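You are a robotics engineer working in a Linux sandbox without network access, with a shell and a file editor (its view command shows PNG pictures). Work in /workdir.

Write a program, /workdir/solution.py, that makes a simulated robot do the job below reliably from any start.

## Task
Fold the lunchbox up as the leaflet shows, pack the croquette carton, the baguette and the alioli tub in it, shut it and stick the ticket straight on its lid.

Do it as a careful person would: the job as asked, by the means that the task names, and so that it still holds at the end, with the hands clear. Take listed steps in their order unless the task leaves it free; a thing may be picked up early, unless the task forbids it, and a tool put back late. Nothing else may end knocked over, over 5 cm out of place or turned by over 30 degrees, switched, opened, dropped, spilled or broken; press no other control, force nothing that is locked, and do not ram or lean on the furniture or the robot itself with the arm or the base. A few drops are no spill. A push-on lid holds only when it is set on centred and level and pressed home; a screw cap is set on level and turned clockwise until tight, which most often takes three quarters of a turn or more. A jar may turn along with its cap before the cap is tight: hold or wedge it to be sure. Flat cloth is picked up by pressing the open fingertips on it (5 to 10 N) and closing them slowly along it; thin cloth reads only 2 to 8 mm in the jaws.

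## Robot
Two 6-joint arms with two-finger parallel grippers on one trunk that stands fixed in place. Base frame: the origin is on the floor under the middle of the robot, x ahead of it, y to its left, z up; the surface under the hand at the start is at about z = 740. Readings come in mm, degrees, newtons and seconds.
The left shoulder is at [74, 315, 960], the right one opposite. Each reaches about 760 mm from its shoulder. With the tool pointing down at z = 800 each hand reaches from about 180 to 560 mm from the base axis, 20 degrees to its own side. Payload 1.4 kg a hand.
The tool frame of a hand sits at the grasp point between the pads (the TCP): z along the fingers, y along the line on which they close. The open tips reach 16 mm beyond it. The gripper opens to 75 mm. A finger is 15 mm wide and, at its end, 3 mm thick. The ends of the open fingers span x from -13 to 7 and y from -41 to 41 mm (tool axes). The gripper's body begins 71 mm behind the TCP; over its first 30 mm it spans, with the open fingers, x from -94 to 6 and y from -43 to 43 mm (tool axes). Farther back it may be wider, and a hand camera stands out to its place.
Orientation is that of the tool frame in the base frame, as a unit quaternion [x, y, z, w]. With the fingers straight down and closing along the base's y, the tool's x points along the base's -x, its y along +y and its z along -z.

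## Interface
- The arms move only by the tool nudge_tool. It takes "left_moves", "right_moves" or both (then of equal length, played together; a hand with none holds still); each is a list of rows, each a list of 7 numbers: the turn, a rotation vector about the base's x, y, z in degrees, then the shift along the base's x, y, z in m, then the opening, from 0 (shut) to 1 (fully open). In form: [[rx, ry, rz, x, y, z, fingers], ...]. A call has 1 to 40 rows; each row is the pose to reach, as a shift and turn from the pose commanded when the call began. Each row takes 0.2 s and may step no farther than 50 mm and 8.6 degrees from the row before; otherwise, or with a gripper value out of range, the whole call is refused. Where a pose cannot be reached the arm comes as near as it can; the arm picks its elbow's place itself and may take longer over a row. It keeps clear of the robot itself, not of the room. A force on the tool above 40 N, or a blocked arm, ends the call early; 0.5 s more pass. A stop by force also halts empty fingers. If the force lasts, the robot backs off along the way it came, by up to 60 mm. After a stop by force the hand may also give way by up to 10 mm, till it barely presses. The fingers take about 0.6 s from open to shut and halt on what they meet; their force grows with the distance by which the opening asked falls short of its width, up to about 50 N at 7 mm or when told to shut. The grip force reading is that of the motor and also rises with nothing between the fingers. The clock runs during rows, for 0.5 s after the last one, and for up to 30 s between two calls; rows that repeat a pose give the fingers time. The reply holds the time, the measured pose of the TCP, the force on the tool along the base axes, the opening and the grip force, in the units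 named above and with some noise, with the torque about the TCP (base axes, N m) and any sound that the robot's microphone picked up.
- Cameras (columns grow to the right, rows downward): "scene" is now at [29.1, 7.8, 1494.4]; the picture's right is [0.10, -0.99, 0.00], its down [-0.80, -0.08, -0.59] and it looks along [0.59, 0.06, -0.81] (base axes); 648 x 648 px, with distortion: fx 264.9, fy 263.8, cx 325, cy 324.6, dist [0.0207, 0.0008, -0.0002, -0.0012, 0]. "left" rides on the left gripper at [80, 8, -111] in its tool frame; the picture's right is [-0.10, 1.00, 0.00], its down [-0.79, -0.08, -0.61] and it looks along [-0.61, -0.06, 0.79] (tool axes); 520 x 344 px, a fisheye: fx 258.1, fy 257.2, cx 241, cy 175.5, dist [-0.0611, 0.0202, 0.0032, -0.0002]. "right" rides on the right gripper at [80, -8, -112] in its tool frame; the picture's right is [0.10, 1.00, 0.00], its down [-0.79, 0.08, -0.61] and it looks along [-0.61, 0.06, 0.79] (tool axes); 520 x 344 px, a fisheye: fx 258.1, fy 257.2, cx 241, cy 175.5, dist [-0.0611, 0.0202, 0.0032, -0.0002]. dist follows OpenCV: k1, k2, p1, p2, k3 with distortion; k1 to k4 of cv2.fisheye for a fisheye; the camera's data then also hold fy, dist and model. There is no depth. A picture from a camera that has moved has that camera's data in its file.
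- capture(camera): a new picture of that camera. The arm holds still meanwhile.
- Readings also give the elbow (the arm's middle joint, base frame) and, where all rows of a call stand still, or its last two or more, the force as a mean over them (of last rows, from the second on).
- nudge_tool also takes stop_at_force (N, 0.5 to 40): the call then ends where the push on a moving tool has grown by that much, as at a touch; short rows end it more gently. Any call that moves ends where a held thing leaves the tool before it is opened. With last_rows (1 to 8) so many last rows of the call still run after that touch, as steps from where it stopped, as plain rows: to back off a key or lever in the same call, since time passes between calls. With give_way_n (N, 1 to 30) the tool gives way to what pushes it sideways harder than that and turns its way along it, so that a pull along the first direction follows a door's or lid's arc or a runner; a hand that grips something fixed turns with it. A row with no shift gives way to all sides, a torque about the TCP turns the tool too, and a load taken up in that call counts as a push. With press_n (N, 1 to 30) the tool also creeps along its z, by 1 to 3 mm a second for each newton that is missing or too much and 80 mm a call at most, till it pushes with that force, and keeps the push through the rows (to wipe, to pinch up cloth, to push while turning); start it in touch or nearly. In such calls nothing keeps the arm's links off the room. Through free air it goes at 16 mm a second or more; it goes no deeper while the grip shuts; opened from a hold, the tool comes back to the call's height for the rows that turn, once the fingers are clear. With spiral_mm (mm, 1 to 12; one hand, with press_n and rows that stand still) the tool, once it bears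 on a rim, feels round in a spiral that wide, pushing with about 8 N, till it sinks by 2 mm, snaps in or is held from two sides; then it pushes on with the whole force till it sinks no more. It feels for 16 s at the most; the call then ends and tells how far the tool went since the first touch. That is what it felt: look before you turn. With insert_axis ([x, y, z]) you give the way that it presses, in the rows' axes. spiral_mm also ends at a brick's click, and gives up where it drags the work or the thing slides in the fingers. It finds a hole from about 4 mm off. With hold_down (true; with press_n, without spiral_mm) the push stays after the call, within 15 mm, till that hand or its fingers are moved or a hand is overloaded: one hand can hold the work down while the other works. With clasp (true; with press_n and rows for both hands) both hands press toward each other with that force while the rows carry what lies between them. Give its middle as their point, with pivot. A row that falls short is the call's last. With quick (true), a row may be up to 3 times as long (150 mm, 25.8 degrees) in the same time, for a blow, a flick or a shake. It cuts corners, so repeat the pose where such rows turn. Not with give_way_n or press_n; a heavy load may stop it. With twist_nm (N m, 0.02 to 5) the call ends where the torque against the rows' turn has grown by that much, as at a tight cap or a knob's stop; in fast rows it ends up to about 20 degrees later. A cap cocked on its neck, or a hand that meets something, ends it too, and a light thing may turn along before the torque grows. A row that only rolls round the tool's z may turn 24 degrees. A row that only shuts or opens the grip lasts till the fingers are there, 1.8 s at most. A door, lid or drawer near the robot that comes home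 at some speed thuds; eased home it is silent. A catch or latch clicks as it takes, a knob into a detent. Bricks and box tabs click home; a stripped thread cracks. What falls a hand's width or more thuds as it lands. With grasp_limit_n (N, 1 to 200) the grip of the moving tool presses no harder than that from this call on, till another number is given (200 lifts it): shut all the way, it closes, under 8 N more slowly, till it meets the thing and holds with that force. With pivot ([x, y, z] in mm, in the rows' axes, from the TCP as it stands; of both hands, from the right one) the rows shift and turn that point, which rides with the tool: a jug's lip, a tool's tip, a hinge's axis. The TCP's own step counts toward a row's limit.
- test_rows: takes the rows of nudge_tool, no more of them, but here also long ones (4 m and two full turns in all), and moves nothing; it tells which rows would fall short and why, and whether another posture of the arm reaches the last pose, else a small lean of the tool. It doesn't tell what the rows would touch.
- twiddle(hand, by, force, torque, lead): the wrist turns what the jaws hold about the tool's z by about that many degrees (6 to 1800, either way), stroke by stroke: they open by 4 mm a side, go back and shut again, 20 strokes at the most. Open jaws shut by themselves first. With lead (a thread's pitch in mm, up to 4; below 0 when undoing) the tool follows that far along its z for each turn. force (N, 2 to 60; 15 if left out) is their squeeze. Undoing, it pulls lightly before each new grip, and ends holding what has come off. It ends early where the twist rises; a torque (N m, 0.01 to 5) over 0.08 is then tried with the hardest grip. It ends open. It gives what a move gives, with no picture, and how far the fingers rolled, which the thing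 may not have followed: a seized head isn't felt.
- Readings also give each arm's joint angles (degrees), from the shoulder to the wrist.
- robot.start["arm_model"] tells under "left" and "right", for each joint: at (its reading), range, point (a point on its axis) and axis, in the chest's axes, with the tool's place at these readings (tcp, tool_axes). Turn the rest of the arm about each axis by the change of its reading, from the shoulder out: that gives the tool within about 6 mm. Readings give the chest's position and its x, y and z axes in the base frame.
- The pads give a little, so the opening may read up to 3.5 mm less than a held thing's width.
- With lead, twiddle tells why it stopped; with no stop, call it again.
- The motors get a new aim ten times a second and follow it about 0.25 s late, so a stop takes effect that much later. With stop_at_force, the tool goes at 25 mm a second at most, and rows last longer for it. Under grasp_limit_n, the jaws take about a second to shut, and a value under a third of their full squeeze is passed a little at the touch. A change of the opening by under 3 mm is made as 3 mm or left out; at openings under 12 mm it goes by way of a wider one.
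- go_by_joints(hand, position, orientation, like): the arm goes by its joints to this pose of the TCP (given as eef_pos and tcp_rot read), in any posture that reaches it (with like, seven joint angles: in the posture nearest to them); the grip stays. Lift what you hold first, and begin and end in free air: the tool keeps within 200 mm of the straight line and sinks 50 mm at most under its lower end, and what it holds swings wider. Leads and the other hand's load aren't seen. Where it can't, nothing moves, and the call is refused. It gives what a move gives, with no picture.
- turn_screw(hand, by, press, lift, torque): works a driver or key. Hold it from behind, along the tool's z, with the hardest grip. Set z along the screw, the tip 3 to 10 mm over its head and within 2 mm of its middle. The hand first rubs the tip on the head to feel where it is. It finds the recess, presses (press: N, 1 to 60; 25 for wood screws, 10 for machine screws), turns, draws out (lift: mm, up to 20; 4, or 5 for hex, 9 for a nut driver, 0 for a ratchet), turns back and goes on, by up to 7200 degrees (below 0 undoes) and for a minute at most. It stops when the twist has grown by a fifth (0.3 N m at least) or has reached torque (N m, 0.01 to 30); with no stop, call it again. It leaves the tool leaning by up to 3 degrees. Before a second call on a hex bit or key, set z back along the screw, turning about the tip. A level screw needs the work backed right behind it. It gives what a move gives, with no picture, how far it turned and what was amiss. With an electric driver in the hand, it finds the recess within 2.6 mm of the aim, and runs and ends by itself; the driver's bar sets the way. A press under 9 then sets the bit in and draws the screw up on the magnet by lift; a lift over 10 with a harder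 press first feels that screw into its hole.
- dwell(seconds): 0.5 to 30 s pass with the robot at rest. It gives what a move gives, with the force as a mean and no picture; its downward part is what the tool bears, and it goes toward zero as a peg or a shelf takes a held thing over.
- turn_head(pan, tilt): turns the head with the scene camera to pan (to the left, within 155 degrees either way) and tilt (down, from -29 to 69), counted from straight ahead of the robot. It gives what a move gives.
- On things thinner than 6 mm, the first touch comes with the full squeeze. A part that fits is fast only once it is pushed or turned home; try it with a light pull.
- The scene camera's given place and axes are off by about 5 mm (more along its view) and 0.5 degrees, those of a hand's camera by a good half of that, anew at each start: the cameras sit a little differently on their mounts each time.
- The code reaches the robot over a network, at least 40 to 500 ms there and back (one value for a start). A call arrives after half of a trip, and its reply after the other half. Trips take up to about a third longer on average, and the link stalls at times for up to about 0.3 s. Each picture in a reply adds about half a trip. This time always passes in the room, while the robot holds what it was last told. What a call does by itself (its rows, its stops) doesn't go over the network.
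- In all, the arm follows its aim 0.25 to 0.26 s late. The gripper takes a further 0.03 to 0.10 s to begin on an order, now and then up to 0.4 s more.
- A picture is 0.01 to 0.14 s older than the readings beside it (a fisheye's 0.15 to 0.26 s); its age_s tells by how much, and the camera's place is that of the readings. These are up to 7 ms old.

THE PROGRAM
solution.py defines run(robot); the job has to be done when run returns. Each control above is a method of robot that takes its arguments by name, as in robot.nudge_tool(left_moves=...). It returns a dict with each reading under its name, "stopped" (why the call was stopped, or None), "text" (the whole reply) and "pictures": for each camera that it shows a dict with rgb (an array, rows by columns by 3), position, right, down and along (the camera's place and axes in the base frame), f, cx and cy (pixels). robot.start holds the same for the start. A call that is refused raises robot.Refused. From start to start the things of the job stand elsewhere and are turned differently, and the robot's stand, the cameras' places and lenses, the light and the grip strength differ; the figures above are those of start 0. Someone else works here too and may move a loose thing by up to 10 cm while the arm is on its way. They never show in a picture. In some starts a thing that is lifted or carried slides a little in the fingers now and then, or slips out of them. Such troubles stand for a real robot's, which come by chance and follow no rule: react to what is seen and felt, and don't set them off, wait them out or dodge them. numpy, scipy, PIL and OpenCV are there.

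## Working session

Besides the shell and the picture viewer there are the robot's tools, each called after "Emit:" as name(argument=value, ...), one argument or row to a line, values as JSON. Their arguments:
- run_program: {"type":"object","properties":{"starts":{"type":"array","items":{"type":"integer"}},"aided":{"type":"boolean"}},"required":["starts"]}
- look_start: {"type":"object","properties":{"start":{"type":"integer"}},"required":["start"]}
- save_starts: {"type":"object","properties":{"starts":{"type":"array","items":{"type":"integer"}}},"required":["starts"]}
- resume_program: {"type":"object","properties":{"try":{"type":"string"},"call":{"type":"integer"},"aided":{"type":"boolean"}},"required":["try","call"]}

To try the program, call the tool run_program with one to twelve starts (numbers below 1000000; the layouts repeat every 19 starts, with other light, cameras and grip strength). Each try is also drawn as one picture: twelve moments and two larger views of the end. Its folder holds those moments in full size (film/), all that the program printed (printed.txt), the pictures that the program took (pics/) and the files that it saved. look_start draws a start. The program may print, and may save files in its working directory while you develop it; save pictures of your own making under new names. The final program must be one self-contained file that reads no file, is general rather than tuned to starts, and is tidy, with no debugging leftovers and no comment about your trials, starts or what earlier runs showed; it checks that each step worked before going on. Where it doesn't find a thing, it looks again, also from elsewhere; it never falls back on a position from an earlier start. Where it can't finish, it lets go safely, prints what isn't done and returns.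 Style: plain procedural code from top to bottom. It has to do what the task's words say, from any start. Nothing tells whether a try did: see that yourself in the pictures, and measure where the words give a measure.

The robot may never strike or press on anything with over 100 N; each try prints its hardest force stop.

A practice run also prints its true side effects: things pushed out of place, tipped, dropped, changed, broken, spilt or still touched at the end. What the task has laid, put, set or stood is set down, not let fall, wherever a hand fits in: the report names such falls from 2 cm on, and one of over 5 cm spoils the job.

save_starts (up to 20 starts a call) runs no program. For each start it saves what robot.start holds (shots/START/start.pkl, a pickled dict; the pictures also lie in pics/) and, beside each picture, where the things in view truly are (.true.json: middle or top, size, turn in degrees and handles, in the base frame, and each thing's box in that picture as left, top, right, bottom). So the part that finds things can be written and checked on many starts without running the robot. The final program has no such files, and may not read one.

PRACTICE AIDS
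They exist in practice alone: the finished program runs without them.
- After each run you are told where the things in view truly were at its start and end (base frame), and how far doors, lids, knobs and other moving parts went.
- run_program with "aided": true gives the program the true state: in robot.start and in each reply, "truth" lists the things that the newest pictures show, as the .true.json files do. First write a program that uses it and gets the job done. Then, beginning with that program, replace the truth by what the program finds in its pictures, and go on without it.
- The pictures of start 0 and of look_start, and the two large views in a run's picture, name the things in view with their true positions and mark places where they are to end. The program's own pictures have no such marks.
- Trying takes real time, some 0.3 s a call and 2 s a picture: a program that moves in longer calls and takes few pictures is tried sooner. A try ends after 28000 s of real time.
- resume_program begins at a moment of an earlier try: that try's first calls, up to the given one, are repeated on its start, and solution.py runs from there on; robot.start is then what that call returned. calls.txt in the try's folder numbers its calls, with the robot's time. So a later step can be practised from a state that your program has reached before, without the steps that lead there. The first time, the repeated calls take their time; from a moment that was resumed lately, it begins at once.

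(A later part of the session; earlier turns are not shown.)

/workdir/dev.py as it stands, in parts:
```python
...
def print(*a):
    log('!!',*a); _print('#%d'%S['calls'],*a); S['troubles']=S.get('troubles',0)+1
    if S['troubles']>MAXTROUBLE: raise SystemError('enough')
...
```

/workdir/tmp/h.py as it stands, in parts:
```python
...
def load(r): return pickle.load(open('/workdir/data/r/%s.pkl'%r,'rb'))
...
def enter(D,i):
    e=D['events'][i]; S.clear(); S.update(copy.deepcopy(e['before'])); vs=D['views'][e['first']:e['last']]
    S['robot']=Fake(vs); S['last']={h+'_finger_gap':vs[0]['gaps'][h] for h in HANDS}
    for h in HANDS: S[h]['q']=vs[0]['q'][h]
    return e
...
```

```bash
cd /workdir && for r in runs/098_start* runs/100_start*; do echo -n "$r: "; awk '/===== 18/{f=1} /===== 19/{f=0} f' $r/log.txt | grep -m1 "lid 12" | grep -o "LW=[0-9]*\|RW=[0-9]*\|tuck=[0-9]*" | tr '\n' ' '; awk '/===== 18/{f=1} /===== 19/{f=0} f' $r/log.txt | grep "lid 40\|lid 81" | head -2 | sed -E 's/.*e (\[[^]]*\]).*F (\[[^]]*\]).*\| *(\[[^]]*\])?.*/e\1 F\2 \3/' | tr -s ' ' | tr '\n' ' '; echo; done; grep -m1 "lid 12" runs/100_start123/log.txt
```

```text
runs/098_start100: 
runs/098_start101: LW=81 RW=81 tuck=81 e[ 5.6 -0.2 3.5] F[3 1 5] [-3.7 -0.2 -0.7] e[ 1.2 -1.7 -1.8] F[1 1 4] [1.8 1.3 1.1] 
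runs/098_start102: LW=81 RW=82 tuck=82 e[ 5.6 -1.5 4. ] F[3 0 5] [-3.5 -0.7 -0.5] e[ 3.8 -1.7 3.6] F[2 0 4] [-1.5 0.2 -0.1] 
runs/098_start103: LW=80 RW=83 tuck=81 e[ 3.4 -0.9 0.3] F[-2 -1 7] [-1.8 -1.7 -0.7] e[ 1.6 -1.4 -0.2] F[1 1 3] [-0.6 -1.3 -0.6] 
runs/098_start104: LW=85 RW=83 tuck=82 e[5.5 1.5 5.1] F[4 2 6] [-0.9 -0.9 0.4] e[ 0.9 -4. -4.2] F[2 0 4] [ 0.6 -0.7 0.4] 
runs/098_start105: 
runs/098_start106: LW=83 RW=81 tuck=82 e[5.9 0.4 5.1] F[3 1 4] [-1.9 0.3 -0. ] e[ 1.1 -3.4 -1.8] F[2 0 4] [ 0.6 -0.2 -0.1] 
runs/098_start107: LW=82 RW=81 tuck=83 e[ 6.4 -0.4 5.7] F[4 1 6] [-2.1 -1.9 -0.2] e[ 1.2 -3.6 -2.7] F[1 1 4] [-2.2 -3.2 -0.5] 
runs/098_start108: LW=83 RW=81 tuck=82 e[ 5.1 -0.3 4.8] F[4 2 5] [-2.2 0.9 -0.1] e[ 1.5 -2.2 -1.5] F[1 1 4] [-0.2 1.3 0.2] 
runs/098_start109: LW=81 RW=82 tuck=83 e[ 5.4 -0.5 4.9] F[5 2 5] [-0.5 -0.9 0.1] e[ 2.7 -1.1 0.9] F[1 1 4] [-1. -1.7 -0.2] 
runs/098_start110: LW=83 RW=82 tuck=81 e[5. 0.6 5.5] F[4 1 5] [-1.1 -0.9 -0.5] e[ 2.7 -3.4 -0.1] F[2 1 4] [-0.7 -2.2 0.1] 
runs/098_start111: LW=81 RW=80 tuck=81 e[6. 0.4 4.9] F[3 1 4] [-2. -2.3 -0.6] e[ 2. -1.9 -0.4] F[ 0 -1 4] [-1.4 -2.1 -0.6] 
runs/100_start112: LW=81 RW=83 tuck=76 e[-2. 0.7 -2.8] F[-1 -1 8] [0.5 0.2 0.1] e[-0.1 -3.1 -3.5] F[1 0 4] [ 1.2 0.3 -0. ] 
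runs/100_start113: LW=81 RW=82 tuck=77 e[-4. -1.1 -4.9] F[-1 -1 8] [-1.7 -1.7 0.1] e[ 1.3 -0.9 0.2] F[1 0 4] [ 0.5 -1.1 -0.1] 
runs/100_start114: 
runs/100_start115: LW=84 RW=82 tuck=80 e[-1.8 -0.6 -4.3] F[-1 0 7] [-0.4 -0.1 0.4] e[ 2.7 -0.7 0.9] F[2 0 2] [-0.3 -0.6 0.6] 
runs/100_start116: LW=84 RW=84 tuck=78 e[-0.5 -0.5 -1.7] F[-1 -1 6] [-1. 0.4 0.2] e[-0.3 -3.1 -2.9] F[1 0 4] [0. 0.4 0.1] 
runs/100_start117: LW=80 RW=80 tuck=77 e[ 5.9 -0.2 6.2] F[1 0 8] [-3.7 -1.9 -0.9] e[ 2.1 -2.6 -1. ] F[0 1 5] [-1.9 -3.8 -0.2] 
runs/100_start118: LW=81 RW=82 tuck=80 e[ 6.5 -0.8 5.9] F[ 0 -1 7] [-3.2 -1. -0. ] e[-1.8 -3.5 -5.3] F[2 0 4] [ 0.1 -1. 1.4] 
runs/100_start119: 
runs/100_start120: LW=79 RW=80 tuck=77 e[ 6.4 -0.5 7.1] F[0 0 6] [-5.3 -1.9 -1.1] e[ 0.3 -3.5 -2.2] F[0 1 3] [ 0.8 -0.1 0.2] 
runs/100_start121: LW=80 RW=81 tuck=78 e[ 7.3 1.7 11. ] F[1 0 6] [-0.6 -0.2 0. ] e[ 0.8 -4.3 -2.6] F[0 1 4] [ 9.8 1.8 -0.6] 
runs/100_start122: LW=82 RW=82 tuck=77 e[-1.9 0.3 -2.5] F[-1 0 7] [-0. 0.1 0.1] e[ 3. -1.9 1.1] F[1 0 4] [-0.3 0.3 0.1] 
runs/100_start123: LW=78 RW=81 tuck=77 e[12. 0.1 13.1] F[4 2 6] [-9.2 -3.1 -2.6] e[36.7 10.2 83.2] F[ 0 -7 17] [-22.3 5.8 -0.5] 
  lid 12    #771 t968 r [ 50   3 176] e [-4.7  3.3 -5.3] r2 F [ 3 -1  5] g 0.0 | [ 0.8 -0.   0.2] LW=78 lid=10 RW=81 tuck=77
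```

```bash
cd /workdir && for s in 113 118 120 112; do python3 tmp/lg.py "100_start$s" 19 40 '^(?!.*in box)' | cut -c1-170; done
```

```text
## 100_start113
===== 19 shut the lid #893
backed #895 l [67,11,50]e[0,1,0] r0F[5,-1,-1] g 0.0 | LW88 lid42 RW88 tuck73
astride #899 r [-27,-8,134]e[-5,-3,-2] r1F[-2,0,3] g 69.9 | lid45 tuck76
lid 45 #902 r [-19,-5,118]e[2,0,1] r1F[-4,-2,0] g 56.1 l [67,11,50]e[0,1,0] r0F[0,1,0] g 0.0 | tuck102
lid 54 #904 r [-27,-6,100]e[-3,-1,-3] r2F[-2,2,2] g 47.4 l [66,11,51]e[-1,1,1] r1F[2,0,-1] g 0.0 | lid58 tuck111
lid 59 #905 r [-27,-6,93]e[-1,-1,-3] r1F[-2,1,2] g 47.6 l [66,11,51]e[-1,1,1] r1F[-2,2,0] g 0.0 | lid62 tuck114
lid 64 #906 r [-31,-4,89]e[0,1,-2] r1F[1,1,1] g 44.9 l [66,11,51]e[-1,1,1] r1F[1,0,-1] g 0.0 |
lid 70 #907 r [-37,-5,87]e[2,0,2] r0F[3,2,1] g 39.3 l [66,11,51]e[-1,1,1] r1F[-4,0,0] g 0.0 | [-2,-1,0] lid67 tuck117
lid 73 #910 r [-60,-5,80]e[0,0,-3] r0F[2,0,2] g 66.5 | [-4,-1,0] lid71 tuck102
lid 81 #912 r [-62,-5,73]e[0,0,3] r0F[2,1,3] g 66.2 | [-4,-1,0] lid77
lid 89 #914 r [-65,-5,57]e[-1,0,0] r0F[2,0,4] g 66.2 | [-4,-1,0] lid87 tuck92
pressed #915 r [-69,-9,49]e[-5,-4,-6] r1F[1,-1,17] g 66.7 | [-4,-1,0] lid91 tuck88
look e80 #923 [393,-1,2] moved [-5,-1,0] q0.88 | ERR [0,0,0] right top+3 left top+4 right wing-5 left wing-6 lid-5 LI87 LT93 LW83 lid86 RI87 RT93 RW84
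!! shut the lid: it did not take
guess #936 0.113606706 0.9618320610687023 | LW89 lid91 RW89 tuck. LI. LT. RI. RT.
survey e81 #936 [393,-2,2] q0.96 LI87 LT93 LW83 RI87 RT93 RW84 tuck88
## 100_start118
===== 19 shut the lid #778
backed #784 l [68,10,49]e[1,0,-1] r0F[4,-1,0] g 0.0 | [0,0,1] LW88 lid46 RW88 tuck75
astride #786 r [-31,-7,130]e[-4,-2,-1] r1F[-1,1,2] g 70.1 | [0,0,1]
lid 49 #789 r [-24,-7,114]e[0,-2,1] r1F[-4,-3,0] g 56.4 l [67,9,48]e[0,-1,-2] r1F[1,0,0] g 0.0 | [0,0,1] tuck100
lid 54 #791 r [-25,-7,102]e[-1,-2,-1] r1F[0,1,1] g 47.3 l [66,8,49]e[-1,-2,-1] r0F[-1,0,-1] g 0.0 | [-1,0,1] lid56 tuck114
lid 59 #792 r [-29,-6,93]e[-2,-1,-2] r1F[0,1,2] g 47.5 l [65,8,50]e[-2,-2,0] r1F[-1,1,-1] g 0.0 | [-2,0,1] lid60
lid 64 #793 r [-30,-5,88]e[1,0,-3] r1F[1,1,1] g 44.9 l [64,8,50]e[-3,-2,0] r1F[-1,0,-1] g 0.0 | [-2,0,1] lid64 tuck119
>> #794 stopped in row 2 (right hand): the held thing left the tool; the commanded pose is now the measured one
lid 70 #796 r [-36,-4,85]e[2,1,-1] r0F[2,2,1] g 39.4 l [64,9,50]e[-3,-1,0] r1F[-2,0,-1] g 0.0 | [-6,0,1] lid67 tuck123
lid 73 #799 r [-61,-6,83]e[-2,0,0] r0F[2,1,1] g 66.5 | [-8,0,0] tuck104
lid 81 #801 r [-66,-6,65]e[-4,-1,-5] r1F[1,0,3] g 66.5 | [-8,0,0] lid82 tuck97
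lid 89 #803 r [-66,-6,59]e[-2,-1,2] r1F[0,-2,3] g 66.2 | [-8,0,0] lid86 tuck93
pressed #804 r [-72,-10,48]e[-8,-5,-7] r2F[0,0,18] g 66.7 | [-8,0,0] lid91 tuck88
look e62 #813 [395,-8,2] moved [-8,-1,0] q0.86 | ERR [0,0,0] right wing-6 left wing-6 lid-5 LI87 LT93 LW83 lid86 RI87 RT93 RW83
!! shut the lid: it did not take
guess #827 0.1228808 0.9404580152671755 | LW89 lid91 RW89 LI. LT. RI. RT.
survey e63 #827 [395,-8,2] q0.94 LI87 LT93 LW78 RI87 RT93 RW83
## 100_start120
===== 19 shut the lid #856
backed #860 l [68,10,50]e[1,0,0] r0F[-2,1,0] g 0.0 | [1,0,0] LW88 lid45 RW88 tuck72
astride #866 r [-28,-8,132]e[-2,-3,0] r1F[0,-1,2] g 70.0 | [1,0,0] tuck75
lid 48 #869 r [-24,-7,114]e[-1,-2,1] r1F[-4,-2,0] g 56.0 l [67,10,51]e[0,0,1] r0F[-1,0,0] g 0.0 | [2,1,0] lid50 tuck96
lid 54 #871 r [-25,-7,101]e[-1,-2,-2] r1F[0,1,1] g 50.0 l [67,9,51]e[0,-1,1] r1F[1,1,-2] g 0.0 | [1,1,0] lid58 tuck109
lid 59 #872 r [-29,-5,93]e[-3,0,-2] r1F[-1,-1,2] g 49.6 l [67,9,51]e[0,-1,1] r1F[2,0,-1] g 0.0 | [1,1,0] lid63
lid 64 #873 r [-31,-4,89]e[1,1,-2] r1F[0,0,2] g 46.0 l [67,9,51]e[0,-1,1] r1F[2,0,-1] g 0.0 | [2,1,0] tuck113
lid 70 #874 r [-34,-3,87]e[5,2,2] r1F[2,1,0] g 39.2 l [66,9,53]e[-1,-1,3] r1F[1,-1,-1] g 0.0 | [0,2,0] lid67 tuck120
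lid 73 #877 r [-62,-5,83]e[-3,0,0] r0F[2,1,2] g 66.4 | [-7,-1,-1] tuck103
lid 81 #879 r [-67,-7,65]e[-5,-2,-5] r1F[0,2,4] g 66.4 | [-7,-1,-1] lid82 tuck96
lid 89 #881 r [-67,-7,56]e[-3,-2,-1] r1F[-2,-1,3] g 66.4 | [-7,-1,-1] lid89 tuck91
pressed #882 r [-73,-7,49]e[-9,-2,-6] r2F[-1,0,16] g 66.8 | [-7,-1,-1] tuck88
look e73 #890 [393,-5,1] moved [-8,-2,-1] q0.88 | ERR [-1,0,0] left top+5 right wing-9 left wing-7 left inner-4 lid-6 LI87 LT93 LW82 lid86 RI87 RT93 RW80
!! shut the lid: it did not take
guess #903 0.11586122 0.9541984732824428 | LW89 lid91 RW89 tuck. LI. LT. RI. RT.
survey e74 #903 [393,-5,1] q0.95 LI87 LT93 LW82 RI87 RT93 RW80 tuck108
## 100_start112
===== 19 shut the lid #812
backed #815 l [67,10,50]e[0,0,0] r0F[4,-1,-1] g 0.0 | [1,0,0] LW88 lid45 RW88 tuck72
astride #819 r [-32,-8,130]e[-5,-3,-2] r1F[-1,1,1] g 70.1 | [1,0,0] tuck77
lid 49 #822 r [-25,-6,115]e[-1,-1,2] r1F[-3,-1,0] g 56.1 l [67,10,49]e[0,0,-1] r0F[2,0,0] g 0.0 | [1,0,0] lid48 tuck96
lid 54 #824 r [-25,-7,99]e[-2,-2,-4] r2F[-2,1,1] g 49.6 l [66,9,50]e[-1,-1,0] r0F[2,0,-1] g 0.0 | [1,0,0] lid58 tuck109
lid 59 #825 r [-26,-7,92]e[0,-2,-4] r1F[-1,1,0] g 49.6 l [66,9,50]e[-1,-1,0] r0F[2,-1,-2] g 0.0 | lid63 tuck112
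lid 64 #826 r [-31,-5,89]e[0,0,-2] r1F[1,1,1] g 45.9 l [66,10,50]e[-1,0,0] r0F[0,0,0] g 0.0 |
lid 70 #827 r [-34,-4,87]e[5,0,1] r0F[1,2,2] g 39.4 l [67,11,50]e[0,1,0] r0F[-3,0,0] g 0.0 | lid67 tuck118
lid 73 #830 r [-62,-5,84]e[-2,0,1] r0F[1,0,2] g 66.3 | [-4,-1,0] lid70 tuck103
lid 81 #832 r [-67,-8,67]e[-4,-3,-3] r2F[1,1,4] g 66.3 | [-4,-2,0] lid81 tuck97
lid 89 #834 r [-68,-8,58]e[-4,-3,1] r1F[-1,-1,3] g 66.3 | [-4,-2,0] lid88 tuck92
pressed #835 r [-72,-10,48]e[-8,-5,-7] r2F[-1,0,16] g 66.7 | [-4,-2,0] lid91 tuck88
look e66 #843 [401,-1,2] moved [-4,-1,0] q0.93 | ERR [0,0,0] right wing-3 left wing-7 LI87 LT93 LW82 RI87 RT93
```

```bash
cd /workdir && python3 tmp/lg.py "100_start114" 14 24 | cut -c1-200; python3 tmp/lg.py "100_start119" 16 26 | cut -c1-200; for s in 112 114 115 122; do grep -B4 "limit" runs/100_start$s/log.txt | cut -c1-140 | grep -v "^--"; done
```

```text
## 100_start114
===== 14 pack the baguette #495
match #496 s bag 0.22 [420,6,85]
things e35 #498 s1.22 s1.08 s1.08 bag[672,392,-50] err[-4,-2,1] z15 t0 cro[347,498,0] err[0,-2,0] z16 t0 ali[494,420,0] err[-2,-2,0] z22 t0
things e36 #499 s1.08 s1.23 s1.07 bag[672,393,-50] err[-4,-1,1] z15 t0 cro[347,498,0] err[0,-2,0] z16 t0 ali[494,420,0] err[-2,-2,0] z22 t0
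spot e37 #502 l1.11 ali[495,421,0] err[-1,-1,0] z22 t0
spot e38 #505 l1.09 ali[495,422,0] err[-1,0,0] z22 t0
nearing #505 l [76,414,63]e[-1,0,-2] r0F[0,1,1] g 74.6 |
spot e39 #511 l1.09 ali[494,423,0] err[-2,1,0] z22 t0
nearing #511 l [79,416,47]e[-2,-2,-2] r1F[-2,-1,0] g 74.6 |
spot e40 #518 l1.08 ali[494,423,0] err[-2,1,0] z22 t0
nearing #518 l [83,419,28]e[0,0,-3] r0F[-2,0,1] g 74.6 |
gripped #526 l [85,419,31]e[1,0,0] r0F[-1,0,0] g 53.8 5.6 |
lifted #527 l [81,418,87]e[2,1,1] r1F[0,0,-2] g 53.8 |
above #532 l [85,495,85]e[-1,-1,-1] r0F[-7,-3,-1] g 53.8 | [0,1,0]
down #535 l [85,496,32]e[-1,0,0] r0F[0,0,0] g 53.8 | [0,1,0]
left #537 l [77,499,132]e[6,4,2] r2F[0,0,-2] g 59.7 | [0,1,0]
things e41 #539 s1.24 s1.08 s1.08 bag[673,392,-50] err[-3,-2,1] z15 t0 cro[347,498,0] err[0,-2,0] z16 t0 ali[494,500,0] err[-1,-1,0] z22 t0
spot e42 #542 l1.23 bag[678,395,-50] err[2,1,1] z15 t0
on top #544 l [288,400,24]e[-1,0,-1] r0F[2,2,5] g 21.8 | [0,1,0]
dragged #545 l [24,382,11]e[-18,-6,-14] r4F[0,0,-1] g 22.1 | [-1,0,0]
things e43 #548 s1.58 s1.08 s1.08 bag[408,368,-82] err[-1,-2,-1] z15 t0 cro[347,498,0] err[0,-2,0] z16 t0 ali[494,500,0] err[-1,-1,0] z22 t0
spot e44 #551 l1.65 bag[410,369,-81] err[1,-2,0] z15 t0
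spot e45 #554 l1.62 bag[410,369,-81] err[1,-2,0] z15 t0
nearing #554 l [-2,367,42]e[-1,0,0] r0F[1,1,1] g 74.9 | [-1,0,0]
## 100_start119
===== 16 pack the alioli tub #678
match #679 s ali 0.83 [368,59,91]
things e61 #681 s1.09 ali[470,386,0] err[1,-2,0] z22 t0
spot e62 #684 l1.10 ali[470,387,0] err[1,-1,0] z22 t0
spot e63 #687 l1.10 ali[469,389,0] err[0,1,0] z22 t0
nearing #687 l [73,386,66]e[0,-1,1] r0F[0,0,2] g 74.9 |
spot e64 #691 l1.08 ali[469,389,0] err[0,1,0] z22 t0
nearing #691 l [75,388,49]e[0,-2,0] r0F[0,0,2] g 74.9 |
spot e65 #698 l1.06 ali[469,388,0] err[0,0,0] z22 t0
nearing #698 l [77,390,31]e[-2,0,0] r1F[-4,-1,2] g 74.9 |
gripped #704 l [77,389,30]e[-2,-2,-1] r0F[-1,-1,0] g 53.5 8.2 |
>> #705 stopped in row 6 (left hand): the held thing left the tool; the commanded pose is now the measured one
!! pack the alioli tub: something slipped out of the fingers
guess #723 0.10826852 0.9560906515580736 |
survey e66 #723 [397,-2,1] q0.96 | ERR [0,0,0] right top+4 right inner-3 LI87 LT93 RI87 RT93
things e67 #740 s0.80 s0.81 l0.68 s0.83 l0.85 s0.83 l0.50 s0.81 l0.56 s0.80 l0.80 ali[469,388,0] err[9,-31,0] z24 t76
!! pack the alioli tub: the alioli tub was not found
guess #753 0.10814177 0.9602836879432625 |
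survey e68 #753 [397,-2,1] q0.96 | ERR [0,0,0] right top+4 right inner-3
things e69 #770 s0.80 s0.81 l0.71 s0.82 l0.84 s0.82 l0.49 s0.81 l0.59 s0.80 l0.78 ali[469,388,0] err[9,-31,0] z24 t76
!! pack the alioli tub: the alioli tub was not found
guess #783 0.10804504 0.963276836158192 |
survey e70 #783 [397,-2,1] q0.96 | ERR [0,0,0] right top+4 right inner-3
things e71 #800 s0.80 s0.81 l0.65 s0.83 l0.83 s0.82 l0.44 s0.81 l0.58 s0.80 l0.78 ali[469,388,0] err[9,-31,0] z24 t76
!! pack the alioli tub: the alioli tub was not found
guess #813 0.107815966 0.9605077574047954 |
    >> #304 stopped in row 3 (left hand): the held thing left the tool; the commanded pose is now the measured one
  tipped    #306 t490 l [-52  81   2] e [ 5.9 -0.9 -8.8] r2 F [-3 -1 18] g 3.4 | [13.7 -4.6  3.7] back=37 front=110 LFE=2
  tipped    #307 t493 l [-49  83   0] e [-3.8  1.  -5.9] r8 F [-6 -8 21] g 4.3 | [13.7 -4.4  3.7] back=37 front=122
  over      #309 t496 l [-49  83   0] e [-3.7  1.9 -6.1] r8 F [-9 -7 24] g 4.7 | [13.7 -4.2  3.8] back=37 front=124
    >> #310 stopped in row 1 (left hand): the force on the tool passed its limit at 52 N (the readings are from after the  [-1.8, 0.7, 3.9] 
  roll 150  #470 t684 l [24 91 30] e [ 4.5 -0.2  0.8] r1 F [-1 -2  3] g 35.0 | [-1.2  0.9  0.2] LI=46 LO=90 LT=100 RI=89 RO=90 RT=91
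  roll 158  #472 t686 l [22 89 23] e [ 2.3 -2.4  4.3] r1 F [ 1 -2  3] g 32.3 | [-1.2  0.9  0.2] LI=53 LO=90 LT=99 RI=89 RO=90 RT=91
  squeezed  #474 t690 l [ 25 100  23] e [ 5.2 -0.4  6.1] r1 F [-2  0  5] g 8.6 | [-0.2 -0.7 -0.3] LI=111 LT=69
  pressed   #475 t693 l [23 99 20] e [ 3.2 -0.5  6.9] r1 F [-5  1 20] g 8.6 | [-0.2 -0.7 -0.3] LI=110 LT=70
    >> #476 stopped in row 6 (left hand): the force on the tool passed its limit at 61 N (the readings are from after the  [-3.3, 0.4, 5.0] 
  roll 115  #470 t717 r [ 12 -85  51] e [-7.5  6.7 -3.8] r2 F [-1  0  4] g 53.5 | [ 0.2  1.2 -0.4] LI=4 LO=12 LT=27 RI=14 RO=90 RT=99
  roll 140  #472 t719 r [ 19 -88  43] e [-1.3  3.9  2.6] r1 F [-2  2  3] g 38.1 | [ 0.2  1.2 -0.3] LI=4 LO=12 LT=27 RI=30 RO=90 RT=100
  roll 150  #474 t722 r [ 24 -92  31] e [ 3.8 -1.2  1.6] r1 F [-1  2  3] g 35.0 | [ 0.5  1.2 -0. ] LI=4 LO=12 LT=27 RI=50 RO=90 RT=100
  roll 158  #476 t724 r [ 24 -90  23] e [3.7 1.2 4.4] r1 F [2 1 2] g 32.2 | [ 0.3  1.2 -0.4] back=88 LI=4 LO=12 LT=27 RI=56 RO=90 RT=99
    >> #478 stopped in row 2 (left hand): the force on the tool passed its limit at 40 N (the readings are from after the  [-0.4, 1.4, 5.5] 
  roll 150  #526 t796 l [22 91 31] e [ 2.4 -0.8  2.1] r1 F [-1 -1  5] g 35.3 | [-0.9  1.9 -0.1] LI=46 LO=90 LT=99 RI=90 RO=90 RT=91
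  roll 158  #528 t799 l [23 90 23] e [ 2.7 -1.6  5. ] r1 F [ 2 -2  1] g 32.2 | [-0.6  1.9  0.2] LI=54 LO=89 LT=98 RI=90 RO=90 RT=91
  squeezed  #530 t803 l [25 99 23] e [ 5.3 -0.6  6. ] r1 F [0 0 3] g 8.8 | [ 0.8  0.3 -0.7] LI=111 LT=69
  pressed   #531 t805 l [ 24 100  20] e [3.5 0.3 7.3] r1 F [-3  1 19] g 8.8 | [ 0.8  0.3 -0.7] LI=111 LT=69
    >> #532 stopped in row 6 (left hand): the force on the tool passed its limit at 56 N (the readings are from after the  [-0.7, 0.2, 4.2] 
  pressed   #535 t813 l [ 22 100  16] e [1.7 0.6 3.8] r1 F [-4  2 26] g 9.8 | [ 1.1  0.3 -0.7] LI=110 LT=69
  eased     #536 t815 l [ 18 102  11] e [-1.8  1.7 -1.4] r1 F [-3  0 27] g 12.9 | [ 1.1  0.3 -0.7] LI=108 LT=70
  pressed   #537 t818 l [ 19 101  13] e [-0.7  1.   0.4] r1 F [-4  4 26] g 9.4 | [ 1.4  0.3 -0.4] LI=110 LT=69
    >> #538 heard: click, click
    >> #538 stopped in row 6 (left hand): the force on the tool passed its limit at 42 N (the readings are from after the  [-2.6, 0.4, 6.4] 
  roll 115  #433 t690 r [ 12 -87  51] e [-7.8  5.3 -3.6] r2 F [0 1 4] g 53.8 | [-1.8  1.2  0.2] LI=3 LO=31 LT=25 RI=18 RO=88 RT=98
  roll 140  #435 t693 r [ 18 -91  39] e [-2.1  0.3 -1.1] r1 F [-1  2  3] g 38.0 | [-1.8  1.2  0.2] LI=3 LO=31 LT=25 RI=40 RO=89 RT=98
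  roll 150  #437 t695 r [ 22 -92  33] e [ 1.9 -0.2  3.6] r1 F [-2  1  2] g 35.2 | [-1.5  1.2 -0.1] LI=3 LO=31 LT=25 RI=50 RO=89 RT=98
  roll 158  #439 t698 r [ 23 -92  19] e [ 3.4 -0.7  1. ] r1 F [0 2 3] g 32.2 | [-1.5  1.2 -0.1] LI=3 LO=31 LT=25 RI=60 RO=89 RT=98
    >> #441 stopped in row 2 (left hand): the force on the tool passed its limit at 40 N (the readings are from after the  [-2.7, 0.7, 5.6] 
```

```bash
cd /workdir && cat src/c_track.py
```

```text
# ---------------------------------------------------------------- following the lunchbox

def add_rays(view):
    """Gives a view a grid of rays around the lunchbox, with how card-like it is along each and how its light steps between them."""
    eye, axes = view["pose"]
    step = 0.4 if view["camera"] == "scene" else 1.3
    a, b = np.mgrid[-60:60:step, -60:60:step]
    angle = np.hypot(a, b) + 1e-9
    rays = np.stack([a / angle * sin(angle), b / angle * sin(angle), cos(angle)], -1) @ axes.T
    used = norm(cross(rays, at(50, 0, 0) - eye)) < 320
    used[used] = sample(view["hidden"], project(view, eye + 500 * rays[used]), 1) == 0
    rays, index = rays[used], np.cumsum(used).reshape(used.shape) - 1
    pairs = np.concatenate([np.stack([i[:-1], i[1:]])[:, u[:-1] & u[1:]] for i, u in ((index, used), (index.T, used.T))], 1)
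    tone, light = (sample(view[key], project(view, eye + 500 * rays)) for key in ("tone", "light"))
    on_card = first_hit(panel_frames(S["box"], S["folds"]), eye, rays)[1] >= 0
    least = np.clip(np.percentile(np.r_[tone[on_card], 0.24], 70) - 0.07, 0.145, 0.22)
    return dict(view, rays=rays, lights=light, pairs=pairs, cardness=np.clip((tone - least) / 0.04, -1, 1),
                contrast=np.minimum(np.abs(light[pairs[0]] - light[pairs[1]]) / 0.6, 1) - 0.2)


def misfit(views, box, folds):
    """Low when the panels cover all that is card, are evenly lit, and end where the light steps."""
    frames, total = panel_frames(box, folds), 0
    for view in views:
        panel = first_hit(frames, view["pose"][0], view["rays"])[1]
        total -= view["contrast"][np.not_equal(*panel[view["pairs"]])].sum()
        panel, light, cardness = (a[panel >= 0] for a in (panel, view["lights"], view["cardness"]))
        mean = np.bincount(panel, light, 1) / (np.bincount(panel, None, 1) + 1e-9)
        total += (0.75 * np.minimum(np.abs(light - mean[panel]), 0.4) - 0.06 - cardness).sum()
    return total


def place_roughly(views):
    steps = np.r_[np.eye(3), -np.eye(3)] * (1, 1, 0.4)
    least = misfit(views, S["box"], S["folds"])
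    for size in (10, 4):
        for _ in range(12):
            scores = [misfit(views, S["box"] + size * step, S["folds"]) for step in steps]
            if min(scores) > least - 10:
                break
            least, S["box"] = min(scores), S["box"] + size * steps[np.argmin(scores)]


def fold_roughly(views, name):
    def score(angle):
        return misfit(views, S["box"], {**S["folds"], name: angle}) + 0.05 * abs(angle - fold(name))

    top = 45 if name == "base" else 109 if name.endswith(("ear", "wing", "tuck", "inner")) else 91
    bottom = -18 if name == "lid" else 0
    angle = min((fold(name), *range(bottom, top, 6)), key=score)
    S["folds"][name] = min(np.clip(angle + vec(0, -2, 2), bottom, top), key=score)


def fit_box(views, names):
    """Fits the place and the folds to the box's outline, and tells which share of that outline is found."""
    def state(x):
        return box + x[:3], {**folds, **{name: folds[name] + change for name, change in zip(folds, x[3:])}}

    def poses(x):
        return [(p + R @ c[3:], R @ rot(c[:3])) for (p, R), c in zip((v["pose"] for v in views), x[3 + len(folds):].reshape(-1, 6))]

    def errors(x):
        points = box_rims(panel_frames(*state(x)))
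        return np.concatenate([box_errors(v, pose, points, m) * v["sharpness"] for v, pose, m in zip(views, poses(x), matches)])

    box, folds = S["box"], S["folds"]
    spread = np.concatenate([(10, 10, 5), [6 if name in names else 0.01 if name in S["locked"] else 2 for name in folds],
                             *[np.repeat((0.02, 0.2) if v["camera"] == "scene" else (0.25, 0.8), 3) for v in views]])
    x = np.zeros(len(spread))
    for v in views:
        v["sharpness"] = 1 if v["camera"] == "scene" else 0.4
    for reach in (3, 2, 1.5):
        matches = [match_box(v, pose, panel_frames(*state(x)), reach / v["sharpness"]) for v, pose in zip(views, poses(x))]
        x = improve(errors, x, spread, 0.5)
    S["box"], S["folds"] = state(x)
    return (np.abs(errors(x)) < 1).sum() / (20 + sum(m["shown"] for m in matches))


def take_views():
    take(S["robot"].dwell(seconds=0.5))
    return [snap("scene")] + [snap(hand) for hand in HANDS if "calibrated" in S[hand] and norm(S[hand]["force"][:3]) < 4]


def fit_views(views, names, rounds):
    """Fits the place and the named folds to the views, and tells which share of the outline is found."""
    views = [add_rays(view) for view in views]
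    for count in range(rounds + 1):
        if count:
            place_roughly(views)
        for name in names:
            fold_roughly(views, name)
    return fit_box(views, names)


def accept(share):
    probe("share", round(share, 2))
    require(share > 0.55, "the lunchbox is not where and as it should be")
    S["seen"] = (S["box"], dict(S["folds"]))


def look(*names, leeway=25):
    """Sees where the lunchbox is and how far the named panels are folded. Half folded, it may tip back unless it is held down."""
    before = S["box"]
    tipping = fold("back") > 15 and fold("right outer") < 80 and all(S[hand]["force"][2] > -4 for hand in HANDS)
    accept(fit_views(take_views(), ("base",) * int(tipping) + names, 1))
    require(norm(S["box"] - before) < leeway, "the lunchbox has moved")


def survey():
    """Looks for the lunchbox afresh, as it was last seen, as it was last folded or tipped back, and from three sides at its folds."""
    names = [name for name in PANELS if name in S["folds"] and name not in S["locked"]]
    box, seen = S["seen"][0], {**S["folds"], **{name: S["seen"][1].get(name, 0.0) for name in names}}
    guesses = [seen, {**S["folds"], **{name: 0.55 * fold(name) for name in names if fold(name) > seen[name] + 10}}]
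    if fold("back") > 15 and not S["locked"]:
        guesses += [dict(guesses[1], base=base, back=back) for base, back in ((0, 40), (36, 36), (38, 80))]
    view, matches = snap("scene"), []
    for folds in guesses:
        S.update(box=box, folds=folds)
        matches.append((*search_box(view, 160, 45), folds))
    matches.sort(key=lambda match: -match[0])
    S["box"] = matches[0][1]
    move({hand: [hover(hand, at(-50, SIDE[hand] * 240, 240), attitude(180 - 35 * SIDE[hand], 5))] for hand in HANDS})
    views, best = take_views(), (0, box, seen)
    for _, box, folds in matches:
        S.update(box=box, folds=folds)
        share = fit_views(views, [name for name in PANELS if name in names or name == "base" and fold(name) > 5], 2)
        probe("guess", _, share)
        if share > best[0]:
            best = (share, S["box"], S["folds"])
        if share > 0.8:
            break
    share, S["box"], S["folds"] = best
    accept(share)


# ---------------------------------------------------------------- finding the other things

# What sets each off from its ground, how high its outline lies, how square that outline is, and how well it has to match.
LOOKS = {"baguette": ("crust", 13.5, 2.6, 0.55), "croquette carton": ("white", 32, 20, 0.89), "alioli tub": ("white", 43, 2, 0.89),
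         "ticket": ("white", 75, 20, 0.89)}


def slopes(image):
    return np.array(np.gradient(cv2.GaussianBlur(np.float32(image), (0, 0), 1)))


def match_thing(view, name, middle, reach, yaws, step, raised=0.0):
    """The place within reach where the picture's slopes follow the thing's outline best, and how well (over 1 is good)."""
    (key, height, power, least), size = LOOKS[name], SIZES[name]
    low, margin = middle[:2] - reach - 72, int(72 / step)
    plan, clear = plan_view(view, key, low, middle[:2] + reach + 73, height + raised, step)
    clear = cv2.erode(clear, np.ones((3, 3)))
    field = slopes(plan) / step
    field *= clear / np.hypot(np.hypot(*field), 0.015)
    cells, best = step * np.moveaxis(np.mgrid[-margin:margin + 1, -margin:margin + 1], 0, -1), (-1, middle)
    for yaw in yaws:
        radius = (np.abs(cells @ turned(yaw)[:2, :2] / size[:2] * 2) ** power).sum(-1) ** (1 / power)
        outline = slopes(np.clip(0.5 + (1 - radius) * size[1] / 2 / step, 0, 1))
        weight = np.hypot(*outline)
        score = sum(cv2.matchTemplate(f, o, cv2.TM_CCORR) for f, o in zip(field, outline))
        score /= least * (0.8 * cv2.matchTemplate(clear, weight, cv2.TM_CCORR) + 0.2 * weight.sum())
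        if score.max() > best[0]:
            best = (score.max(), vec(*(low + step * (margin + np.array(np.unravel_index(score.argmax(), score.shape)))), yaw))
    return best


def find_thing(view, name, middle, reach, turn, raised=0.0):
    turns = np.zeros(1) if name == "alioli tub" else np.linspace(-1, 1, 31)
    place = match_thing(view, name, middle, reach, middle[2] + turn * turns, 2, raised)[1]
    score, place = match_thing(view, name, place, 4, place[2] + 5 * turns[::2], 1, raised)
    probe("match", view["camera"][0], name[:3], "%.2f" % score, place)
    return score, place


def note_thing(name, place):
    if name == "ticket":
        place = vec(*place[:2], wrapped(place[2], 180))
        S["things"]["feeder"] = place + 43 * vec(cos(place[2]), sin(place[2]), 0)
    S["things"][name] = place


def find_things(*names):
    """Looks for the things from the head; for one that is not seen, a hand goes to look from other places."""
    park(*HANDS)
    view = snap("scene")
    for name in names:
        hand = "right" if name == "ticket" else "left"
        middle = vec(500, 270 * SIDE[hand], 0)
        score, place = find_thing(view, name, middle, 350, 90)
        for x, y in ((330, 230), (330, 450), (520, 400), (520, 180), (400, 0)):
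            if score > 1:
                break
            lookout = vec(x, y * SIDE[hand], 0)
            go(hand, hover(hand, above(lookout, 260), attitude(180, -10)), way(rows=3))
            score, place = find_thing(snap("scene"), name, (middle + lookout) / 2, 320, 90)
            if score <= 1:
                score, place = find_thing(snap(hand), name, lookout + (60, 0, 0), 160, 90)
        require(score > 1, "the " + name + " was not found")
        note_thing(name, place)


def spot(hand, name):
    """Looks at the thing once more from close by. Glare may hide it there, so a place that the head has confirmed is not doubted again."""
    before = S["things"][name]
    take(S["robot"].dwell(seconds=0.5))
    for camera in (hand, "scene"):
        view = snap(camera)
        score, place = find_thing(view, name, before, 20, 12)
        if score > 1 and norm(place - before) < 16:
            note_thing(name, place)
            return
        sight = unit(above(before, SIZES[name][2]) - view["pose"][0])
        if score > 0.6 and norm(cross(sight, above(place, 0) - above(before, 0))) < 8:
            return
    if norm((S["doubted"] - before)[:2]) > 10:
        S["doubted"] = before
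        raise Trouble("the " + name + " has moved")
```

```bash
cd /workdir && sed -n 1,75p src/c_sight.py; cat tmp/h.py; python3 tmp/lg.py "100_start114" 14 60 | cut -c1-200 | sed -n 28,45p; ls runs/100_start119 runs/100_start119/pics | tail -12
```

```text
# ---------------------------------------------------------------- seeing

def project(view, points, pose=None):
    p, R = pose or view["pose"]
    x, y, z = ((points - p) @ R).T
    k = view["dist"]
    if view["model"] == "fisheye":
        r = np.hypot(x, y) + 1e-9
        angle = np.arctan2(r, z)
        scale = angle * np.polyval([*k[::-1], 1], angle ** 2) / r
        x, y = x * scale, y * scale
    else:
        x, y = x / np.maximum(z, 1), y / np.maximum(z, 1)
        r2 = x * x + y * y
        scale = np.polyval([k[4], k[1], k[0], 1], np.minimum(r2, 4)) + 2 * k[2] * y + 2 * k[3] * x
        x, y = x * scale + k[3] * r2, y * scale + k[2] * r2
    return np.c_[view["f"] * x + view["cx"], view["fy"] * y + view["cy"]]


def camera_pose(view, calibration=None):
    camera = view["camera"]
    c = S[camera]["calibration"] if calibration is None else calibration
    if camera == "scene":
        return view["position"] + view["axes"] @ c[3:], view["axes"] @ rot(c[:3])
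    (p, R), (shift, turn) = true_chain(camera, view["q"], c)[:2], S[camera]["mount"]
    return p + R @ (shift - TIP + c[9:12]), R @ rot(c[6:9]) @ turn


def block(low, high, count=4):
    return np.stack(np.meshgrid(*np.linspace(low, high, count).T), -1).reshape(-1, 3)


def hand_shapes(gap):
    """Clouds of points in the tool's frame for the two fingers, their rail, the wrist, the camera's stalk and the camera."""
    half, rail = gap / 2, max(45, gap / 2 + 18)
    finger = np.concatenate([block((max(z - 19, -80), half, z), (7, half + min(8 - 0.3 * z, 24), z), 2) for z in np.linspace(-70, 16, 15)])
    return [finger, finger * [1, -1, 1], block((-96, -rail, -100), (7, rail, -69)), block((-76, -32, -240), (-12, 32, -85)),
            block((-10, -10, -132), (75, 10, -108)), block((70, -26, -136), (106, 26, -100))]


def robot_parts(camera):
    """Clouds of points whose hulls cover the robot."""
    parts = []
    for hand in HANDS:
        p, R, joints, axes = true_chain(hand, S[hand]["q"])
        parts += [(shape - TIP) @ R.T + p for shape in hand_shapes(gap_of(hand))[:3 if hand == camera else 6]]
        arm = [*joints[1:3], joints[2] + 60 * unit(cross(joints[3] - joints[2], axes[2])), *joints[3:5]]
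        if hand != camera:
            parts += [np.concatenate([block(q - 33, q + 33, 2) for q in np.linspace(a, b, 5)]) for a, b in zip(arm, arm[1:])]
    return parts + [block((-100, y, 850), (160, y + 100, 868)) for y in range(-500, 500, 100)]


def snap(camera):
    """A picture, with its camera's pose, how light and how card-coloured it is, and what the robot hides."""
    view = dict(S["robot"].capture(camera=camera)["pictures"][camera], camera=camera, q=S[camera].get("q"))
    view["axes"] = camera_axes(view)
    view["pose"] = eye, axes = camera_pose(view)
    red, green, blue = np.log(cv2.GaussianBlur(view["rgb"].astype(np.float32), (0, 0), 0.7) + 3).transpose(2, 0, 1)
    hidden = cv2.morphologyEx(np.uint8(view["rgb"].max(2) < 20), cv2.MORPH_OPEN, np.ones((5, 5)))
    for part in robot_parts(camera):
        part = part[unit(part - eye) @ axes[:, 2] > 0.2]
        if len(part) > 2:
            cv2.fillConvexPoly(hidden, cv2.convexHull(np.int32(project(view, part).round())), 1)
    tone, margin = green - blue - 0.45 * (red - green), 9 if camera in HANDS else 3
    return dict(view, light=green, white=blue, tone=tone, crust=tone + 0.15 * green, hidden=cv2.dilate(hidden, np.ones((margin, margin))))


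def sample(image, pixels, outside=0.0):
    return map_coordinates(image, [pixels[..., 1], pixels[..., 0]], order=int(image.dtype != np.uint8), cval=outside)


def plan_view(view, key, low, high, height, step):
    """The picture laid on a level plane, its rows along x and its columns along y, and where it is clear."""
import glob,pickle,copy,sys,time
_s=''.join(open(f).read() for f in sorted(glob.glob('/workdir/src/*.py')))
exec(compile(_s,'src','exec'))
def probe(*a): pass
np.set_printoptions(precision=1,suppress=True,linewidth=200)
def load(r): return pickle.load(open('/workdir/data/r/%s.pkl'%r,'rb'))
class Fake:
    class Refused(Exception): pass
    def __init__(s,vs): s.vs=vs
    def capture(s,camera):
        v=next(v for v in s.vs if v['camera']==camera); p=dict(v['pic']); p['rgb']=cv2.imdecode(p['rgb'],1); return dict(pictures={camera:p})
def enter(D,i):
    e=D['events'][i]; S.clear(); S.update(copy.deepcopy(e['before'])); vs=D['views'][e['first']:e['last']]
    S['robot']=Fake(vs); S['last']={h+'_finger_gap':vs[0]['gaps'][h] for h in HANDS}
    for h in HANDS: S[h]['q']=vs[0]['q'][h]
    return e
def crop(v,im,centre,size=400):
    if v['camera']=='scene':
        c=project(v,centre[None])[0].round().astype(int); return cv2.getRectSubPix(im,(480,344),tuple(map(float,c*2)))
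    return cv2.resize(im,None,fx=.5,fy=.5,interpolation=cv2.INTER_AREA)[::-1,::-1]
def overlay(v,box,folds,draw=True):
    im=cv2.resize(v['rgb'],None,fx=2,fy=2,interpolation=cv2.INTER_CUBIC)
    if draw:
        cs,_=cv2.findContours(cv2.resize(v['hidden'],None,fx=2,fy=2),cv2.RETR_LIST,cv2.CHAIN_APPROX_NONE); cv2.drawContours(im,cs,-1,(0,120,255),1)
        fr=panel_frames(box,folds); P=box_rims(fr); d=first_hit(fr,v['pose'][0],P-v['pose'][0])[0]
        ok=((1-d)*norm(P-v['pose'][0])<4)&((P-v['pose'][0])@v['pose'][1][:,2]>10)
        for p in project(v,P[ok]): cv2.circle(im,tuple((p*2+.5).round().astype(int).tolist()),1 if v['camera']=='scene' else 2,(0,255,0),-1)
    return crop(v,im,above(box,0)+vec(40,0,0))
def sheet(rows,name='/workdir/tmp/a.png'): cv2.imwrite(name,np.vstack([np.hstack(r) for r in rows])[:,:,::-1])
Fake.dwell=lambda s,**k:None
def take(r): pass
import json
def enter_start(n):
    st=pickle.load(open('/workdir/shots/%d/start.pkl'%n,'rb'))
    class R:
        start=st
        def capture(s,camera): return dict(pictures={camera:st['pictures'][camera]})
    S.clear(); setup(R()); d={}
    for f in glob.glob('/workdir/shots/%d/pics/*.true.json'%n):
        T=json.load(open(f)); d.update({t['name']:t for t in (T if isinstance(T,list) else T['things'])})
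    return d
def plan_rgb(v,low,high,h,step):
    return np.dstack([plan_view(dict(v,c=v['rgb'][:,:,k].astype(float)),'c',low,high,h,step)[0] for k in range(3)]).astype(np.uint8)[::-1,::-1].copy()
spot e47 #562 l1.59 bag[409,369,-82] err[0,-2,0] z15 t0
nearing #562 l [0,358,8]e[0,0,1] r0F[1,0,2] g 74.9 | [-1,0,0]
gripped #569 l [1,359,9]e[1,1,1] r0F[-1,0,1] g 37.3 4.7 | [-1,0,0]
lifted #570 l [2,366,64]e[3,3,2] r1F[0,0,-2] g 37.3 | [-1,0,0]
look e48 #576 [395,8,-2] moved [-1,0,0] q0.89 | ERR [0,0,0] LI87 LT93 RI87 RT93
>> #577 stopped in row 8 (left hand): the held thing left the tool; the commanded pose is now the measured one
!! pack the baguette: something slipped out of the fingers
guess #595 0.11104085 0.9405940594059405 |
survey e49 #595 [396,8,-2] q0.94 | ERR [0,0,0]
things e50 #597 s1.27 s1.08 s1.08 bag[440,36,73] err[2,0,-3] z24 t56 cro[347,498,0] err[0,-2,0] z16 t0 ali[494,500,0] err[-1,-1,0] z22 t0
!! pack the baguette: the baguette fell into the box, and the fingers do not fit beside it
guess #610 0.112460814 0.9329529243937232 |
survey e51 #610 [395,8,-2] q0.93 | ERR [0,0,0]
match #611 s bag 0.97 [435,19,76]
things e52 #613 s1.22 s1.08 s1.08 bag[441,39,72] err[3,2,-4] z24 t56 cro[347,498,0] err[0,-2,0] z16 t0 ali[494,500,0] err[-1,-1,0] z22 t0
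!! pack the baguette: the baguette fell into the box, and the fingers do not fit beside it
guess #626 0.11171793 0.9340813464235624 |
survey e53 #626 [396,8,-2] q0.93 | ERR [0,0,0]
948_scene.json
948_scene.png
949_left.json
949_left.png
951_scene.json
951_scene.png
952_left.json
952_left.png
954_scene.json
954_scene.png
955_left.json
955_left.png
```

```bash
cd /workdir && cp runs/100_start114/data.pkl data/r/100_114.pkl; cp runs/100_start119/data.pkl data/r/100_119.pkl; cat > tmp/t30.py <<'E'
exec(open('/workdir/tmp/h.py').read())
rows=[]
for r,evs in (('100_119',[67]),('094_23',None),('100_114',[49])):
    D=load(r)
    if evs is None:
        evs=[i for i,e in enumerate(D['events']) if e['last']-e['first']>8][:1]
    for i in evs:
        e=enter(D,i); print(r,i,{k:v for k,v in e.items() if k not in('before','after','truth')}, list(e))
        vs=D['views'][e['first']:e['last']]; print(list(vs[0]))
E
python3 tmp/t30.py; sed -n 1,200p dev.py | grep -n "truth" | head -20
```

```text
100_119 67 {'kind': 'things', 'args': ('alioli tub',), 'first': 175, 'step': 16, 'last': 186} ['kind', 'args', 'before', 'first', 'step', 'last', 'truth', 'after']
['camera', 'pic', 'q', 'gaps', 'call']
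094_23 60 {'kind': 'things', 'args': ('alioli tub',), 'first': 163, 'step': 16, 'last': 174} ['kind', 'args', 'before', 'first', 'step', 'last', 'truth', 'after']
['camera', 'pic', 'q', 'gaps', 'call']
100_114 49 {'kind': 'survey', 'args': (), 'first': 130, 'step': 14, 'last': 134} ['kind', 'args', 'before', 'first', 'step', 'last', 'truth', 'after']
['camera', 'pic', 'q', 'gaps', 'call']
38:    if S['last'].get('truth') and 'gauge' in S and tag!='match':
40:            e=dict(kind='probe',args=(tag,),before=state(),first=len(D['views']),step=S.get('step')); [snap(c) for c in ('scene',)+HANDS]; e.update(last=len(D['views']),truth=true_state(S['T']),after=e['before']); D['events'].append(e)
41:        t=true_state({**{t['name']:t for t in S['last']['truth']},**S['T']}); out+=['|','' if t['box'] is None else t['box']-S['box'],brief(t['folds'])]
49:            if n=='capture': S['T'].update({t['name']:t for t in r.get('truth') or []})
74:            S['inside']=0; t=true_state(S['T']); e.update(last=len(D['views']),truth=t,after=state())
```

```bash
cd /workdir && cat dev.py | cut -c1-260 | sed -n 1,37p; cat > tmp/t30.py <<'E'
exec(open('/workdir/tmp/h.py').read())
rows=[]
for r,i,name in (('100_119',67,'alioli tub'),('094_23',60,'alioli tub'),('100_114',49,'baguette')):
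    D=load(r); e=enter(D,i); print(e['truth'].keys()); 
    vs=D['views'][e['first']:e['last']]
    print({k:v for k,v in e['truth'].items() if k!='folds'})
E
python3 tmp/t30.py | cut -c1-1500
```

```text
# ================================================================ DEV
import pickle, base64, time, traceback, copy
np.set_printoptions(precision=1, suppress=True, linewidth=220)
A=np.array
SHORT={'right front ear':'right front ear','left front ear':'left front ear','right back ear':'right back ear','left back ear':'left back ear','front wall':'front','back wall':'back','right outer wall':'right outer','left outer wall':'left outer','right wall t
PIV={'lunchbox front wall':(-61.5,0),'lunchbox back wall':(61.5,0),'lunchbox left outer wall':(0,103.2),'lunchbox right outer wall':(0,-103.2)}
D=dict(views=[],events=[]); LOG=[]
def log(*a):
    LOG.append(' '.join(map(str,a)))
def brief(a): return ' '.join(f"{''.join(w[0] for w in k.split()).upper() if ' ' in k else k}={v:.0f}" for k,v in sorted(a.items()) if abs(v)>1.5 and not (abs(v-90)<2.5 and ('ear' in k or S['folds'].get('left inner',0)>80 and k not in('lid','tuck') and 'wing' 
def true_box(T):
    if 'lunchbox' not in T: return None
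    b=T['lunchbox']; yaw=wrapped(b['yaw']+90,180)
    k=cos(b['tilt']); P=A([(0,0)]+[PIV[n] for n in PIV if n in T],float); P[:,0]=61.5+(P[:,0]-61.5)*k
    Q=A([b['centre'][:2]]+[T[n]['pivot'][:2] for n in PIV if n in T],float)
    p,q=P-P.mean(0),Q-Q.mean(0); z=((p[:,0]-1j*p[:,1])*(q[:,0]+1j*q[:,1])).sum()+3000*np.exp(1j*np.radians(yaw))
    yaw=np.degrees(np.angle(z)); return np.r_[Q.mean(0)-turned(yaw)[:2,:2]@P.mean(0),yaw]
def gauged(x):
    a,b=S.get('gauge',(np.zeros(3),np.zeros(3)))
    return np.r_[b[:2]+turned(b[2]-a[2])[:2,:2]@(x[:2]-a[:2]),x[2]+b[2]-a[2]]
def true_state(T):
    f={SHORT[t['name'][9:]]:t['now'] for t in T.values() if 'now' in t}; x=true_box(T); things={}; more={}
    if x is not None: f['base']=float(T['lunchbox']['tilt']); x=gauged(x)
    for n in SIZES:
        if n in T: things[n]=gauged(vec(*T[n]['centre'][:2],T[n]['yaw']+90*(n=='ticket'))); more[n]=(T[n]['centre'][2]-740,T[n]['tilt'])
    return dict(box=x,folds=f,things=things,more=more)
def probe(tag,*args):
    out=['  %-9s #%d t%.0f'%(tag,S['calls'],S['last']['time'])]
    for h in args:
        if isinstance(h,str) and h in HANDS:
            p,R=tip_pose(h); g,Rg=goal_pose(h); B=turned(S['box'][2])
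            out+=[h[0],in_box(p).round().astype(int),'e',(p-g)@B,'r%.0f'%norm(rotvec(R@Rg.T)),'F',(A(S['last'][h+'_contact_force'])@B).round().astype(int),'g',gap_of(h)]
        else: out.append(h)
    if tag=='share': S['share']=args[0]; return
    if tag=='match' and S.get('inside'): S.setdefault('scores',[]).append(args[0]+args[2]); return
dict_keys(['box', 'folds', 'things', 'more'])
{'box': array([397.4,  -2.4,   0.9]), 'things': {'baguette': array([430.6, -11.2,  93.8]), 'croquette carton': array([382.5, -32. , -89.2]), 'alioli tub': array([460.3, 418.7,  33.8]), 'ticket': array([ 599.5, -300.9,   -8.2])}, 'more': {'baguette': (18.0, 0), 'croquette carton': (19.0, 0), 'alioli tub': (24.0, 76), 'ticket': (75.0, 0)}}
dict_keys(['box', 'folds', 'things', 'more'])
{'box': array([400.5,  -3.8,   0.7]), 'things': {'baguette': array([433.8, -22.8,  91.8]), 'croquette carton': array([384.7, -34.7, -89.2]), 'alioli tub': array([527. ,  45.8,  41.8]), 'ticket': array([ 427.4, -393.8,   -3.2])}, 'more': {'baguette': (18.0, 0), 'croquette carton': (19.0, 0), 'alioli tub': (24.0, 76), 'ticket': (75.0, 0)}}
dict_keys(['box', 'folds', 'things', 'more'])
{'box': array([395.6,   8.2,  -2.3]), 'things': {'baguette': array([ 437.6,   36.5, -104.1]), 'croquette carton': array([347.3, 499.6,  -0.1]), 'alioli tub': array([495.3, 501.4,  75.9]), 'ticket': array([ 496.2, -258.6,   19.9])}, 'more': {'baguette': (24.0, 56), 'croquette carton': (16.0, 0), 'alioli tub': (22.0, 0), 'ticket': (75.0, 0)}}
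```

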